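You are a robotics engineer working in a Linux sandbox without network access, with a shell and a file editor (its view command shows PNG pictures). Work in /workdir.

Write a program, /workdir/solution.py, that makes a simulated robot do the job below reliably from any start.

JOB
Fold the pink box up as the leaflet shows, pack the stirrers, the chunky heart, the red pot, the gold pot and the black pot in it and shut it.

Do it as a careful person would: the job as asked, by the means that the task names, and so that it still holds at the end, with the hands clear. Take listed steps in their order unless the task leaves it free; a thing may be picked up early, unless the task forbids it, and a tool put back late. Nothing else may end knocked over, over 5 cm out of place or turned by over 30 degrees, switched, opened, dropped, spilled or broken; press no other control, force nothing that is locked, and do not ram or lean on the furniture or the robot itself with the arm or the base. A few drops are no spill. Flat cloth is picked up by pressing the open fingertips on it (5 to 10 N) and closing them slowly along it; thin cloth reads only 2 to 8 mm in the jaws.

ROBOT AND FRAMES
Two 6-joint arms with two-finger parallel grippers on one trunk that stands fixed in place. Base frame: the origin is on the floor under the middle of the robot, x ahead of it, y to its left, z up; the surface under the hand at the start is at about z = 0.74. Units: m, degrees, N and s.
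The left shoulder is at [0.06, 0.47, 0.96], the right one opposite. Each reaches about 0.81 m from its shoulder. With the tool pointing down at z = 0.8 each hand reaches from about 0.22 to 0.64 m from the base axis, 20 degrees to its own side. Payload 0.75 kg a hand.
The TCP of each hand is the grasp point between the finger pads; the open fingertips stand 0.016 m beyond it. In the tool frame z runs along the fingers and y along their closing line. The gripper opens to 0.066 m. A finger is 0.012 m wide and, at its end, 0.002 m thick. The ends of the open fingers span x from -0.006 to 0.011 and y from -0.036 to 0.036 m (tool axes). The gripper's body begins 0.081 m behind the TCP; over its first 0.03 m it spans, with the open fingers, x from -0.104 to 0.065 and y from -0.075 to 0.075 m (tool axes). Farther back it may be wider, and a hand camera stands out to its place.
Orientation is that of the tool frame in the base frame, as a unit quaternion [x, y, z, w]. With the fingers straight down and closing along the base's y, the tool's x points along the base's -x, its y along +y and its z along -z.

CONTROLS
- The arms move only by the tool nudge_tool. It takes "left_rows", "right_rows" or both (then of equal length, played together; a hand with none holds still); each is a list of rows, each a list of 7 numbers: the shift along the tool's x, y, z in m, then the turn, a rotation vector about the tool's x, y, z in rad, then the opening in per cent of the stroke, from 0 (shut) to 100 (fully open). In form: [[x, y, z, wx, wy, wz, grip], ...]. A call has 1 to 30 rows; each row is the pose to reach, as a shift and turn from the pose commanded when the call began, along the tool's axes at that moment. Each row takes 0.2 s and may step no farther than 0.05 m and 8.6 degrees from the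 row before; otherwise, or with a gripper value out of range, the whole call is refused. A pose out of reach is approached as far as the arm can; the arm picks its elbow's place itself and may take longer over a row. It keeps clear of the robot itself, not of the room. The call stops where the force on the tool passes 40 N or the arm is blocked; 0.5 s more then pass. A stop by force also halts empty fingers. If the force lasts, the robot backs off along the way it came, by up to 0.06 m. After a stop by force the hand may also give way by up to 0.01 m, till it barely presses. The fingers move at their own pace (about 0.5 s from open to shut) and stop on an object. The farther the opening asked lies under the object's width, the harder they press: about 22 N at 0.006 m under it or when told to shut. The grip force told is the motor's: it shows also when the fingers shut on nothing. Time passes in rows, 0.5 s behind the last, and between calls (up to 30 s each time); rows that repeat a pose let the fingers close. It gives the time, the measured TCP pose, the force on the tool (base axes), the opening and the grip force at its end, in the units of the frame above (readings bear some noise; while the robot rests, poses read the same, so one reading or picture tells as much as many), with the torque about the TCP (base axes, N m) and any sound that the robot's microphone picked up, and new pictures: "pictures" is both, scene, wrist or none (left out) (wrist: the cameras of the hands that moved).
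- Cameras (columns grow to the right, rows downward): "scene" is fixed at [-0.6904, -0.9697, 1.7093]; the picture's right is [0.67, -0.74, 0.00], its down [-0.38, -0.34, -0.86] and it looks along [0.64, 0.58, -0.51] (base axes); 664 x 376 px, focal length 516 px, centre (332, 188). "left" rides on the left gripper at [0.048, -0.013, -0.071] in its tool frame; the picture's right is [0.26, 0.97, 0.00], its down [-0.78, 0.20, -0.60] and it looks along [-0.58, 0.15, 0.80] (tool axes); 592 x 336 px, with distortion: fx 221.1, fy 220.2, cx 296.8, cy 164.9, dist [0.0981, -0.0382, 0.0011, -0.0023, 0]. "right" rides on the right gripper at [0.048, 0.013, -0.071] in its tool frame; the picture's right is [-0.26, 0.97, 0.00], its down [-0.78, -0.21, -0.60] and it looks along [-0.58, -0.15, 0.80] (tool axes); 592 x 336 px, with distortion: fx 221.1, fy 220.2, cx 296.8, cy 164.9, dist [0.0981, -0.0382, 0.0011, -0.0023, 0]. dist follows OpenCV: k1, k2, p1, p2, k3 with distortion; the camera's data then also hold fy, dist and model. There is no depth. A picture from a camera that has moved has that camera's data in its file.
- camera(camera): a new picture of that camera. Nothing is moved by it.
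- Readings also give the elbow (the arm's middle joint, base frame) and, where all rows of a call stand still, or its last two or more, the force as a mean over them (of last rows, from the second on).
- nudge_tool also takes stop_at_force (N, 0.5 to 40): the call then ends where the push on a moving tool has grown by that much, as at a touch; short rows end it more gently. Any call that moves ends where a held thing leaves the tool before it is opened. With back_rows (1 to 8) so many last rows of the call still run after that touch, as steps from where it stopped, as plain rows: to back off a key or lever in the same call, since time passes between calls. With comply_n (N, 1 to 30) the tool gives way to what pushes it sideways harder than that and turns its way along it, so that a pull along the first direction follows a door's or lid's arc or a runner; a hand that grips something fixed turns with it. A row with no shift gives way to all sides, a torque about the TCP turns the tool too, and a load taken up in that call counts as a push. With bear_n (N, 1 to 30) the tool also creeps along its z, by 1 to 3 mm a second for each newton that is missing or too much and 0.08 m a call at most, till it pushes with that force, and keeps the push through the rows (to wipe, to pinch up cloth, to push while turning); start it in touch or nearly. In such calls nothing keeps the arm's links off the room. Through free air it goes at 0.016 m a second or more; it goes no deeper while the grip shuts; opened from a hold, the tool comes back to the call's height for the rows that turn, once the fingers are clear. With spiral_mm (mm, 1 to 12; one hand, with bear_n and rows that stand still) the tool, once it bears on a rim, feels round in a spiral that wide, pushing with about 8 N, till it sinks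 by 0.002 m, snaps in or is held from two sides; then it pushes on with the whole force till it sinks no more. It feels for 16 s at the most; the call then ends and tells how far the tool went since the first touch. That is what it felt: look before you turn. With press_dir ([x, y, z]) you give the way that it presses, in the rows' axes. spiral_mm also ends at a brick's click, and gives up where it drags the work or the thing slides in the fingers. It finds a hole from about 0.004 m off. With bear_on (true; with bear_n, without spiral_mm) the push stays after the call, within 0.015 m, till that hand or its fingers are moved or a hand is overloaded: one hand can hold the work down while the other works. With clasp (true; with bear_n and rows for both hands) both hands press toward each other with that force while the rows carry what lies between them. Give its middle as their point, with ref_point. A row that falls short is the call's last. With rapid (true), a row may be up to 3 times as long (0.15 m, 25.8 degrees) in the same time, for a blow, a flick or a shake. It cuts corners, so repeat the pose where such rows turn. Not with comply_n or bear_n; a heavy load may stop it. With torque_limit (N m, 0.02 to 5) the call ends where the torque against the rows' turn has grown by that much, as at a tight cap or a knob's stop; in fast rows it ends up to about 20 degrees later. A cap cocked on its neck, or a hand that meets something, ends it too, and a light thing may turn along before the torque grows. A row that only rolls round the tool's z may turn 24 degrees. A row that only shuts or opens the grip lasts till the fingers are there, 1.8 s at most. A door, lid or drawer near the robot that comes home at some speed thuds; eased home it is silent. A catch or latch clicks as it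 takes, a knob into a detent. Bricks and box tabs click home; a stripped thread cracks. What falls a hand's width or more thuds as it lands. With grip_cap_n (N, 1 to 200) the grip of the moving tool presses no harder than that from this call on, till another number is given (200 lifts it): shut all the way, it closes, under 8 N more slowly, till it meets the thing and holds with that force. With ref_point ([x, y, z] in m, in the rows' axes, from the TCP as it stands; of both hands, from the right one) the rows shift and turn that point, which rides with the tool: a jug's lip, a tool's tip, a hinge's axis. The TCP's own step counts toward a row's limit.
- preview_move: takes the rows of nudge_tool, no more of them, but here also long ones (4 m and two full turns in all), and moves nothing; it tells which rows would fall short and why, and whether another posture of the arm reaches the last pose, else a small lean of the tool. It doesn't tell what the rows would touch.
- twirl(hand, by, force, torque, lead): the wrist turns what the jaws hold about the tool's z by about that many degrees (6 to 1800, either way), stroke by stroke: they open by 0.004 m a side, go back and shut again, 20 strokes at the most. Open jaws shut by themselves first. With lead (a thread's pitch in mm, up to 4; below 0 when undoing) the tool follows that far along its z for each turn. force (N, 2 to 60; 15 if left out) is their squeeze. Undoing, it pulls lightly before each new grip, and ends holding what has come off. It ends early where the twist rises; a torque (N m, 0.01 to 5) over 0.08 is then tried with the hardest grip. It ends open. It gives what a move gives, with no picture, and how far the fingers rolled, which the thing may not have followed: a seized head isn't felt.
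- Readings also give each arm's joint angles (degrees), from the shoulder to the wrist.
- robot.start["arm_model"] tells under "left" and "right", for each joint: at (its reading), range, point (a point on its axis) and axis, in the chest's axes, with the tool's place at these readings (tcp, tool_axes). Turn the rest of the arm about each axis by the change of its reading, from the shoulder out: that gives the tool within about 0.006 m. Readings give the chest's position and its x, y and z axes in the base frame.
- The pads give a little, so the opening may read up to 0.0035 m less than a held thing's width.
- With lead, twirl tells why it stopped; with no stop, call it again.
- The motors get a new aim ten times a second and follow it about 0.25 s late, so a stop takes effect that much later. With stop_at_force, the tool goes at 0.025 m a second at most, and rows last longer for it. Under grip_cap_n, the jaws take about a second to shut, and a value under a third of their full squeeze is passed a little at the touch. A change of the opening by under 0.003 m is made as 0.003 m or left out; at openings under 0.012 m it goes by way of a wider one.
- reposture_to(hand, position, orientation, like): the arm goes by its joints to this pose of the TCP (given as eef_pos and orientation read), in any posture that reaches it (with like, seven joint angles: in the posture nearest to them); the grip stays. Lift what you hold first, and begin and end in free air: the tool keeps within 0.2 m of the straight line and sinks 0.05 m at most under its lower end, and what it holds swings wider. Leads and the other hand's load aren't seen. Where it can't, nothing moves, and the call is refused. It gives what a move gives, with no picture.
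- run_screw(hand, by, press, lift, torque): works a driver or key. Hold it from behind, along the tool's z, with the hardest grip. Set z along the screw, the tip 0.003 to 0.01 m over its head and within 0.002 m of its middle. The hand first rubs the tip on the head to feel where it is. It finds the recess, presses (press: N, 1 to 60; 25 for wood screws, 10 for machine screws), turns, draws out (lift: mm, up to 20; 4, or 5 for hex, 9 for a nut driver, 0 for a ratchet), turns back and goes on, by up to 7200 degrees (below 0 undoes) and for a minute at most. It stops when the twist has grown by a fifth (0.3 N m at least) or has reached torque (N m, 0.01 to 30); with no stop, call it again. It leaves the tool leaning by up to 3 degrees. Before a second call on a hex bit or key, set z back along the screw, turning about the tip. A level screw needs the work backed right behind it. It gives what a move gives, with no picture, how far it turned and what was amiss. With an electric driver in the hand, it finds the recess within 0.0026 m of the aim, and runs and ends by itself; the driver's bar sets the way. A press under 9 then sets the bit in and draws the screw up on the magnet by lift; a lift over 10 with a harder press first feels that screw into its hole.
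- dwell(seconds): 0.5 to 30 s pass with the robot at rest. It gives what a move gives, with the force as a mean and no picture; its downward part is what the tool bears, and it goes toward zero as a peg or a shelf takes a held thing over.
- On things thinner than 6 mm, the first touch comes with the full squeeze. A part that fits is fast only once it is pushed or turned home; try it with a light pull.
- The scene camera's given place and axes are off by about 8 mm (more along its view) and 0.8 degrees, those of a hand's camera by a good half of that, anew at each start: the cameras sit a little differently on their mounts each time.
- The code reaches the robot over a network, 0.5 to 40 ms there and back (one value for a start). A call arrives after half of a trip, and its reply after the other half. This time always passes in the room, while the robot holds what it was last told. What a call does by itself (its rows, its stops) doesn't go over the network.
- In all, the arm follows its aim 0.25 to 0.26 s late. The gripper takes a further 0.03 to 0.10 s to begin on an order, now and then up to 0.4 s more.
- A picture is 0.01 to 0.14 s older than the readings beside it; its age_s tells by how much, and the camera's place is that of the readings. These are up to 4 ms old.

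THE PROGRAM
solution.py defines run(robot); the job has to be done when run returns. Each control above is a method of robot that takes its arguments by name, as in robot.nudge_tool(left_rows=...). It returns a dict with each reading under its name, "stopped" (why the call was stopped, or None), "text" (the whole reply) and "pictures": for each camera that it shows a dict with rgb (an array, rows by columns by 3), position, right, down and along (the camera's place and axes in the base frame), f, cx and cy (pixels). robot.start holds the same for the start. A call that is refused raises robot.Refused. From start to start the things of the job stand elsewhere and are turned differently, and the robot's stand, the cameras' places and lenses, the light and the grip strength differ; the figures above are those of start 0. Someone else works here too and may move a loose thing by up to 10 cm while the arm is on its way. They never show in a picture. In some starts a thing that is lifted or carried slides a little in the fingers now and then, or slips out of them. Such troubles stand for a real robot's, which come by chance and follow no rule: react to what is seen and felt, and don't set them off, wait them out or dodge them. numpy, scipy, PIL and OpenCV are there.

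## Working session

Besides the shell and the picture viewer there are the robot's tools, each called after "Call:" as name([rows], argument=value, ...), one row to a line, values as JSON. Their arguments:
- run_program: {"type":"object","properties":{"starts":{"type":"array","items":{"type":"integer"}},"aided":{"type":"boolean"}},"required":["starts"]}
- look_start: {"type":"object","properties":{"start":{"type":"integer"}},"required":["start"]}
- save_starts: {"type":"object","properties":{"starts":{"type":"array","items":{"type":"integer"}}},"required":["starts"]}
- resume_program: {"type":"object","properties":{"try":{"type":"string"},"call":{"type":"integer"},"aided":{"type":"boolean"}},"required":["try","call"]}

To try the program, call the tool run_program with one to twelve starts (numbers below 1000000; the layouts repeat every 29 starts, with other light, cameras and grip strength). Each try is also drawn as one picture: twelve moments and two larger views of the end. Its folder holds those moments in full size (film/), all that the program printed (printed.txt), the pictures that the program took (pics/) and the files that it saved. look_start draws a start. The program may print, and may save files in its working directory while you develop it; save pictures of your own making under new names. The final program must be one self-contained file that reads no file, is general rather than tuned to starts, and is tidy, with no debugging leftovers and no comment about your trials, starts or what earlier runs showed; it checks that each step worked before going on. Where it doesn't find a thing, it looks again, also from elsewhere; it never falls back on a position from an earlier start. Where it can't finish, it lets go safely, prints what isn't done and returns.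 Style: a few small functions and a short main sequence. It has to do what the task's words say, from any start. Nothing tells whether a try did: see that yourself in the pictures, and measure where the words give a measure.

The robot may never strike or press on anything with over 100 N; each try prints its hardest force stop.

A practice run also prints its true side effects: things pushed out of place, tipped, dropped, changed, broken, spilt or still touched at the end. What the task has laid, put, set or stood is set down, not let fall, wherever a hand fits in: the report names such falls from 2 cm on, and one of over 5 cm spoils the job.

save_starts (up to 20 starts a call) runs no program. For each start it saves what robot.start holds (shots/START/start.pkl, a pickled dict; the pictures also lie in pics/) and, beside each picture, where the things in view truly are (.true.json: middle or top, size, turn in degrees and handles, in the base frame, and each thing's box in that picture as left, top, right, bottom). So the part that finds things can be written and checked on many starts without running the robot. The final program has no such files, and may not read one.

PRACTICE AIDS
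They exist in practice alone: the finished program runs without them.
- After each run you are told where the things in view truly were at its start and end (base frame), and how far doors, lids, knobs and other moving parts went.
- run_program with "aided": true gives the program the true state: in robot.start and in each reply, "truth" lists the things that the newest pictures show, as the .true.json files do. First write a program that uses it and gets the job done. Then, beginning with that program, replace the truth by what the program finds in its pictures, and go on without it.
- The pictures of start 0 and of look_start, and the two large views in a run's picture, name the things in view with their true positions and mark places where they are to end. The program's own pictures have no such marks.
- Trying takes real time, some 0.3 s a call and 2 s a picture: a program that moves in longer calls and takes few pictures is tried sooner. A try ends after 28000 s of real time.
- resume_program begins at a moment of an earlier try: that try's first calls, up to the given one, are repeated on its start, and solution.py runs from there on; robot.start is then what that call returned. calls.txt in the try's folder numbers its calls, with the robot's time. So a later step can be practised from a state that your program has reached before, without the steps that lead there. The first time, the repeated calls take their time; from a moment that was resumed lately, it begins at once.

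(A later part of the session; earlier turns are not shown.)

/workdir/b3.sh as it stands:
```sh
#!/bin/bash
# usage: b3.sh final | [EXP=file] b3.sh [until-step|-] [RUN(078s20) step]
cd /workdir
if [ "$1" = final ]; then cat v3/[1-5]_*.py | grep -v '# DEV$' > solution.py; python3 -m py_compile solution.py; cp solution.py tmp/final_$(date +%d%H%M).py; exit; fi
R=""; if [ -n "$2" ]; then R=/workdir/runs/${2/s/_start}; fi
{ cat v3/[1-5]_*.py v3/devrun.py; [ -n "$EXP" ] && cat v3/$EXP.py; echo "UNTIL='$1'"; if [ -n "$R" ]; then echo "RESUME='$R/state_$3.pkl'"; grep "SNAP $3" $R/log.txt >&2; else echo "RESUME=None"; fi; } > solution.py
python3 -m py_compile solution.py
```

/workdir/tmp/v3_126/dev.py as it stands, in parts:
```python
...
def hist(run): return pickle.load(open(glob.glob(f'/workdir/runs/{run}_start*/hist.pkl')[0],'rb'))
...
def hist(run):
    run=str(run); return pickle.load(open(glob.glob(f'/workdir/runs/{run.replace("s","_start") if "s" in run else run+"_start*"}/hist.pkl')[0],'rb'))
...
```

```bash
cd /workdir && cat > tmp/t.py <<'EOF'
exec(open('/workdir/v3/dev.py').read())
for run,n in (('126s210',543),('126s219',529),('119s203',530),('117s68',563)):
    print('==',run)
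    for k,c,r in hist(run):
        if n-5<=k<=n+2 and 'right_orientation' in r:
            print(k,str(c)[:12],np.round(r['right_eef_pos'],4),r['right_contact_force'],r['right_finger_gap'],r['right_gripper_force'],r['right_joint angles'],(r.get('stopped') or '')[:150])
EOF
python3 tmp/t.py; sed -n '/def commands/,/^    def /p' v3/1_arms.py
```

```text
== 126s210
539 nudge_tool [ 0.3015 -0.2889  0.8311] [2.4, 0.5, 4.2] 0.054 0.1 [37.7, 6.4, 0.0, 131.0, -1.9, 40.9, -54.6] 
540 nudge_tool [ 0.2973 -0.2911  0.7698] [1.8, 1.3, 3.7] 0.054 0.2 [37.7, 16.7, 0.0, 133.8, -2.3, 27.8, -53.7] 
541 nudge_tool [ 0.2966 -0.2925  0.7587] [-2.0, -2.0, 18.8] 0.0534 0.0 [37.7, 18.7, 0.0, 134.0, -2.7, 25.7, -53.4] 
542 nudge_tool [ 0.2967 -0.2927  0.7585] [-4.7, -2.9, 36.4] 0.0536 0.0 [37.4, 18.7, 0.0, 134.1, -2.1, 25.6, -54.0] 
543 nudge_tool [ 0.2976 -0.2922  0.7593] [1.0, 1.3, 2.4] 0.0528 0.1 [37.4, 18.9, 0.0, 133.5, -2.1, 26.5, -54.0] stopped in row 3 (right hand): the force on the tool passed its limit at 40 N (the readings are from after the stop); the commanded pose is now the me
544 reposture_to [ 0.2975 -0.2922  0.7594] [1.1, 0.8, 2.0] 0.0528 0.1 [37.5, 18.9, 0.0, 133.5, -2.2, 26.5, -54.0] 
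545 reposture_to [ 0.2974 -0.2922  0.7594] [0.1, -0.9, 0.4] 0.053 0.1 [37.5, 18.9, 0.0, 133.5, -2.2, 26.5, -53.9] 
== 126s219
524 nudge_tool [ 0.2857 -0.295   0.768 ] [3.9, 1.2, 3.0] 0.0619 0.1 [40.8, 15.9, 0.0, 136.2, -9.5, 26.7, -42.2] 
525 nudge_tool [ 0.2833 -0.2959  0.7562] [-4.4, -2.1, 22.0] 0.0608 0.0 [40.7, 18.3, 0.0, 136.2, -9.3, 24.9, -42.3] 
526 nudge_tool [ 0.2831 -0.2958  0.7559] [-3.8, -1.5, 31.7] 0.0612 0.2 [40.7, 18.2, 0.0, 136.4, -9.4, 24.5, -42.1] 
527 nudge_tool [ 0.2893 -0.2959  0.7561] [-12.0, -5.1, 30.3] 0.0486 0.0 [39.6, 18.6, 0.0, 135.3, -8.2, 25.4, -44.5] 
528 nudge_tool [ 0.2914 -0.2962  0.7563] [-10.2, -4.2, 32.4] 0.0446 8.4 [39.4, 18.8, 0.0, 135.0, -8.4, 25.5, -44.7] 
529 nudge_tool [ 0.2945 -0.2993  0.7598] [2.2, 2.6, 4.9] 0.0443 7.3 [35.5, 21.3, 0.0, 128.7, 1.4, 37.0, -57.1] stopped in row 6 (right hand): the force on the tool passed its limit at 40 N (the readings are from after the stop); the commanded pose is now the me
530 reposture_to [ 0.2944 -0.2993  0.7597] [2.4, 2.6, 4.3] 0.0443 6.5 [35.5, 21.2, 0.0, 128.9, 1.4, 36.8, -57.1] 
531 reposture_to [ 0.2944 -0.2993  0.7598] [1.1, 1.6, 1.6] 0.0443 6.7 [35.5, 21.2, 0.0, 128.9, 1.4, 36.8, -57.1] 
== 119s203
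525 nudge_tool [ 0.32   -0.2931  0.7633] [-13.6, -5.8, 24.9] 0.0375 7.4 [26.0, 36.9, 0.0, 104.8, 13.8, 70.6, -74.9] 
526 nudge_tool [ 0.3234 -0.2934  0.7628] [-17.2, -7.5, 28.3] 0.0364 3.2 [24.7, 42.2, 0.0, 98.1, 14.9, 79.9, -75.9] 
527 dwell [ 0.3239 -0.2932  0.7628] [-13.9, -6.7, 27.5] 0.0364 3.3 [24.7, 42.4, 0.0, 97.9, 14.9, 80.1, -75.9] 
528 nudge_tool [ 0.3241 -0.293   0.7628] [-16.7, -7.3, 25.7] 0.0364 2.7 [24.7, 42.5, 0.0, 97.8, 14.9, 80.2, -75.9] 
529 nudge_tool [ 0.3222 -0.2927  0.7646] [-12.7, -5.0, 17.2] 0.0431 6.8 [24.7, 42.6, 0.0, 97.6, 15.1, 81.1, -75.8] 
530 nudge_tool [ 0.3198 -0.2911  0.7663] [-7.1, -3.3, 6.3] 0.0454 0.1 [25.6, 38.5, 0.0, 102.4, 14.7, 74.5, -75.0] stopped in row 4 (right hand): the force on the tool passed its limit at 40 N (the readings are from after the stop); the commanded pose is now the me
531 reposture_to [ 0.3207 -0.2907  0.766 ] [-5.0, -1.9, 2.9] 0.0395 0.0 [25.6, 38.5, 0.0, 102.4, 14.7, 74.3, -75.0] 
532 reposture_to [ 0.3208 -0.2906  0.766 ] [-2.6, -0.8, 1.1] 0.0395 0.0 [25.6, 38.5, 0.0, 102.4, 14.7, 74.3, -75.0] 
== 117s68
558 nudge_tool [ 0.3177 -0.2997  0.7666] [-18.2, -7.9, 29.5] 0.037 7.5 [26.6, 32.6, 0.0, 110.0, 11.7, 64.3, -73.9] 
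559 nudge_tool [ 0.322  -0.2996  0.7679] [-15.3, -6.1, 25.7] 0.035 11.1 [25.0, 37.7, 0.0, 103.1, 13.1, 74.2, -75.5] 
560 nudge_tool [ 0.3255 -0.2997  0.768 ] [-19.0, -7.7, 26.5] 0.0343 4.7 [23.6, 43.0, 0.0, 96.6, 14.4, 83.2, -76.6] 
561 dwell [ 0.3265 -0.2992  0.7682] [-16.3, -7.0, 25.6] 0.0343 4.2 [23.6, 43.1, 0.0, 96.3, 14.5, 83.5, -76.6] 
562 nudge_tool [ 0.3265 -0.2992  0.7683] [-11.6, -4.6, 22.8] 0.0343 4.0 [23.6, 43.1, 0.0, 96.3, 14.5, 83.5, -76.6] 
563 nudge_tool [ 0.3266 -0.2988  0.7706] [3.8, 1.9, 3.2] 0.0427 14.0 [23.5, 42.9, 0.0, 96.2, 14.7, 84.0, -76.4] stopped in row 1 (right hand): the force on the tool passed its limit at 40 N (the readings are from after the stop); the commanded pose is now the me
564 reposture_to [ 0.3266 -0.2987  0.7706] [-3.9, -1.4, 2.8] 0.043 7.2 [23.5, 42.9, 0.0, 96.2, 14.7, 84.0, -76.4] 
565 reposture_to [ 0.3266 -0.2987  0.7706] [1.7, 0.4, -1.2] 0.043 7.3 [23.5, 42.9, 0.0, 96.2, 14.7, 84.0, -76.4] 
    def commands(self, path, push):
        """The commands for a path of true poses, leading each joint by its friction and its load."""
        commands, before = [], self.push
        self.push = before if push is None else np.array(push, float)
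        for i, T in enumerate(path):
            q = self.motors(T)
            self.lead = np.clip(self.lead + (q - self.aim_q) / np.radians(0.15), -1, 1)
            self.aim, self.aim_q = T, q
            force = before + (self.push - before) * (i + 1) / len(path)
            commands.append(fk(self.hand, q + self.lead * FRICTION - droop(q) + give(self.hand, q, force)))
        return commands

    def rows(self, plan):
```

```bash
cd /workdir && ./b3.sh final && wc solution.py && grep -n "DEV\|log(\|tru(\|tiplog\|TRUTH\|truth\|open(\|pickle\|traceback\|SWINGS\|note(self, view" solution.py; python3 -m pyflakes solution.py 2>&1 | head; awk 'length>125' solution.py | wc -l; sed -n 1,30p solution.py; sed -n '/shutting the lid/,$p' solution.py
```

```text
 1732 10617 82438 solution.py
python3.13: No module named pyflakes
0
"""Folds the pink box, packs five things in it and shuts it.

Both arms are first calibrated on the flat blank. From then on a model of the box is fitted to the hand cameras'
pictures before and after each step, and a step that has not worked is done again.

The box's frame lies on the table under the middle of its base, with X toward its right side and Y toward its lid.
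"""
from contextlib import suppress

import cv2
import numpy as np
from scipy import ndimage
from scipy.spatial import cKDTree
from scipy.spatial.transform import Rotation

TABLE = 0.74
X, Y, Z = np.eye(3)


class Trouble(Exception):
    """A step cannot be carried out."""


# ---------------------------------------------------------------------------------------------------------- geometry

def unit(v):
    return np.asarray(v, float) / np.linalg.norm(v)


def rotmat(v):
# -------------------------------------------------------------------------------------------------- shutting the lid

# the back wall's and the lid's angle, how far up the lid the right hand pushes, and the hand's lean
LID_PATH = [(55, 0, 0.14, 58), (75, 3, 0.13, 52), (88, 12, 0.125, 50), (89, 20, 0.113, 48), (89, 30, 0.1, 47),
            (89, 45, 0.066, 40), (89, 52, 0.058, 37), (89, 62, 0.06, 35), (89, 67, 0.06, 33)]
# the lid's and the flap's angle, how far down the flap the left hand pushes, and the right hand's lean
TUCK_PATH = [(62, 103, 0.032, 33), (66, 112, 0.032, 32), (70, 114, 0.032, 30), (75, 114, 0.03, 28), (81, 110, 0.023, 26)]


def behind_lid(frame, back, lid, along, lean, out=0.002):
    """The open right hand with one finger on the lid and the other behind the back wall."""
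    return hand_at(frame, [0, *on_lid(back, lid, along, out)], slant(-Y, lean), -Y, STROKE / 2)


def before_box(frame, y, z):
    """The shut left hand, pointing at the box from the front."""
    return hand_at(frame, [0, y - 0.002, z], slant(Y, 42), -Y)


def lid_states(*states):
    return [{"back wall": back, "lid": lid, "lid flap": flap} for back, lid, flap in states]


def lid_slope(box):
    """How far the lid has come round from lying flat behind the box; shut, it is level at 180 degrees."""
    return box.angles["back wall"] + box.angles["lid"]


def lower_lid(rig, box, frame):
    """The right hand brings the lid two thirds of the way down, while the left one keeps the box from sliding."""
    left, right = rig.arms
    front = box.look(left, FRONT_VIEW)
    rig.swing(left, before_box(front, -0.12, 0.1), gap=0)
    rig.go(left, before_box(front, -0.11, 0.042))
    rig.go(left, before_box(front, -0.092, 0.042), speed=0.005)
    back, lid = box.angles["back wall"], box.angles.get("lid", 0)
    path = [step for step in LID_PATH[:-1] if step[0] + step[1] > back + lid + 10] + LID_PATH[-1:]
    along, lean = path[0][2] + 0.01, path[0][3] + 2
    rig.swing(right, behind_lid(frame, back, lid, along + 0.05, lean, 0.025), gap=STROKE)
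    rig.go(right, behind_lid(frame, back, lid, along, lean, 0.02))
    rig.go(right, *[behind_lid(frame, *step) for step in [(back, lid, along, lean), *path]], speed=0.005)
    rig.go(left, before_box(front, -0.13, 0.06), before_box(front, -0.15, 0.12))
    box.angles.update({"back wall": 90, "lid": 61})


def tuck_flap(rig, box, frame, front, more):
    """The left hand pushes the flap round till it hangs behind the front wall, and then both hands bring the lid down."""
    def at(lid, flap, along, out=0.0012):
        return before_box(front, *on_lid(90, max(lid, start), along, out, flap))

    def push(lid, flap, force):
        return force * front[:3, :3] @ rx(np.radians(90 + lid + flap))[:, 2]

    left, right = rig.arms
    start, rest = lid_slope(box) - 90, box.angles["lid flap"]
    lead = np.clip(65 - start, 2, 7)
    rig.swing(left, at(start, rest, 0.032, 0.04), gap=0)
    rig.go(left, at(start, rest, 0.032, 0.013))
    rig.go(left, *[at(start + 1, flap, 0.032) for flap in np.linspace(rest, 85, 4)], speed=0.004, push=push(start, 85, 3))
    for lid, flap, along, lean in TUCK_PATH:
        rig.move({left: [at(lid, flap + more, along)], right: [behind_lid(frame, 89, max(lid + lead, 67), 0.06, lean)]},
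                 pushes={left: push(80, 100, 5)}, speed=0.005)
    rig.go(left, before_box(front, -0.1, 0.07), push=0 * Z, speed=0.01)
    rig.go(left, before_box(front, -0.14, 0.11))


def flap_is_in(box):
    y, z = on_lid(box.angles["back wall"], box.angles["lid"], PANELS["lid flap"].width, flap=box.angles["lid flap"])
    return y > -0.093 and z < 0.047


def get_flap_in(rig, box, frame):
    """Tucks the flap in; where it lands on the front wall, the lid is let up and the flap bent further."""
    high = lid_states(*[(90, lid, min(box.angles["lid flap"], 62)) for lid in (52, 61, 70)])
    low = lid_states((88, 83, 92), (90, 74, 89), (87, 79, 95), (88, 82, 60), (88, 88, 88))
    for more in (0, 4, 8):
        front = box.look(rig.left, FLAP_VIEW, *high, *low)
        if not flap_is_in(box):
            tuck_flap(rig, box, frame, front, more)
        box.look(rig.left, TUCK_VIEW, *low)
        if flap_is_in(box):
            return
        rig.go(rig.right, behind_lid(frame, *LID_PATH[-1]), speed=0.004)
    raise Trouble("the lid's flap does not go in")


def press_lid(rig, box):
    """The left hand presses the lid and holds it till its creases have set; tells whether it has gone all the way down."""
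    arm = rig.left
    rig.swing(arm, before_box(box.place, -0.06, 0.115), gap=0)
    rig.go(arm, before_box(box.place, -0.06, 0.054), speed=0.004, push=-5 * Z)
    rig.press(arm, -10 * Z)
    rig.wait(9)
    return arm.tip(box.place)[2] < 0.0555


def stays_shut(rig, box, frame):
    """Takes the hands off the lid, the one behind it last, and tells whether it is still down."""
    left, right = rig.arms
    unpin(rig, left)
    rig.go(right, *[raised(shifted(right.aim, back * frame[:3, 1]), up) for back, up in ((0.006, 0.006), (0.02, 0.16))])
    rig.park(right)
    box.look(left, FLAP_VIEW, *lid_states((88, 94, 85), (88, 83, 92), (88, 70, 65), (88, 55, 60), (52, 53, 60)))
    rig.park(left)
    return min(box.angles["back wall"], 90) + box.angles["lid"] > 176


def shut_lid(rig, box):
    """Shuts the lid; if it springs open again, whatever lies in its way is packed anew."""
    for _ in range(3):
        states = (box.angles["back wall"], box.angles.get("lid", 0)), (55, 35), (55, 55)
        guesses = [{"back wall": back + more, "lid": lid} for more in (-7, 0, 7) for back, lid in states]
        frame = box.look(rig.right, LID_VIEW, *guesses)
        if lid_slope(box) < 172:
            lower_lid(rig, box, frame)
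            get_flap_in(rig, box, frame)
        home = press_lid(rig, box)
        if stays_shut(rig, box, frame) and home:
            return
        if lid_slope(box) < 120:
            pack_things(rig, box)
    raise Trouble("the lid does not stay all the way down")


# ----------------------------------------------------------------------------------------------------------- the job

STEPS = [raise_sides, fold_ears, raise_front, roll_inner_wall, raise_back, crease_lid, pack_things, shut_lid]


def let_go(rig):
    """Sets down what is carried, opens the fingers and takes both hands away."""
    rig.regain(rig.arms)
    for arm in rig.arms[::-1]:
        with suppress(Trouble, rig.robot.Refused):
            if arm.squeeze > 5 and arm.gap > 0.015 and arm.aim[2, 3] > TABLE + CARRY:
                rig.go(arm, raised(arm.aim, TABLE + 0.02 - arm.aim[2, 3]), speed=0.005, stop_at_force=15)
            rig.go(arm, arm.aim, arm.aim, gap=min(STROKE, arm.gap + 0.012), push=0 * Z)
            rig.park(arm)


def carry_out(step, rig, box):
    """Does a step; after trouble it begins once more with free hands."""
    try:
        step(rig, box)
    except (Trouble, rig.robot.Refused):
        let_go(rig)
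        step(rig, box)


def run(robot):
    rig, todo = Rig(robot), list(STEPS)
    try:
        box = Box(rig, calibrate(rig))
        while todo:
            carry_out(todo[0], rig, box)
            todo.pop(0)
    except Exception as trouble:
        let_go(rig)
        print(f"Stopped: {trouble}. Not done:", ", ".join(step.__name__.replace("_", " ") for step in todo))
```

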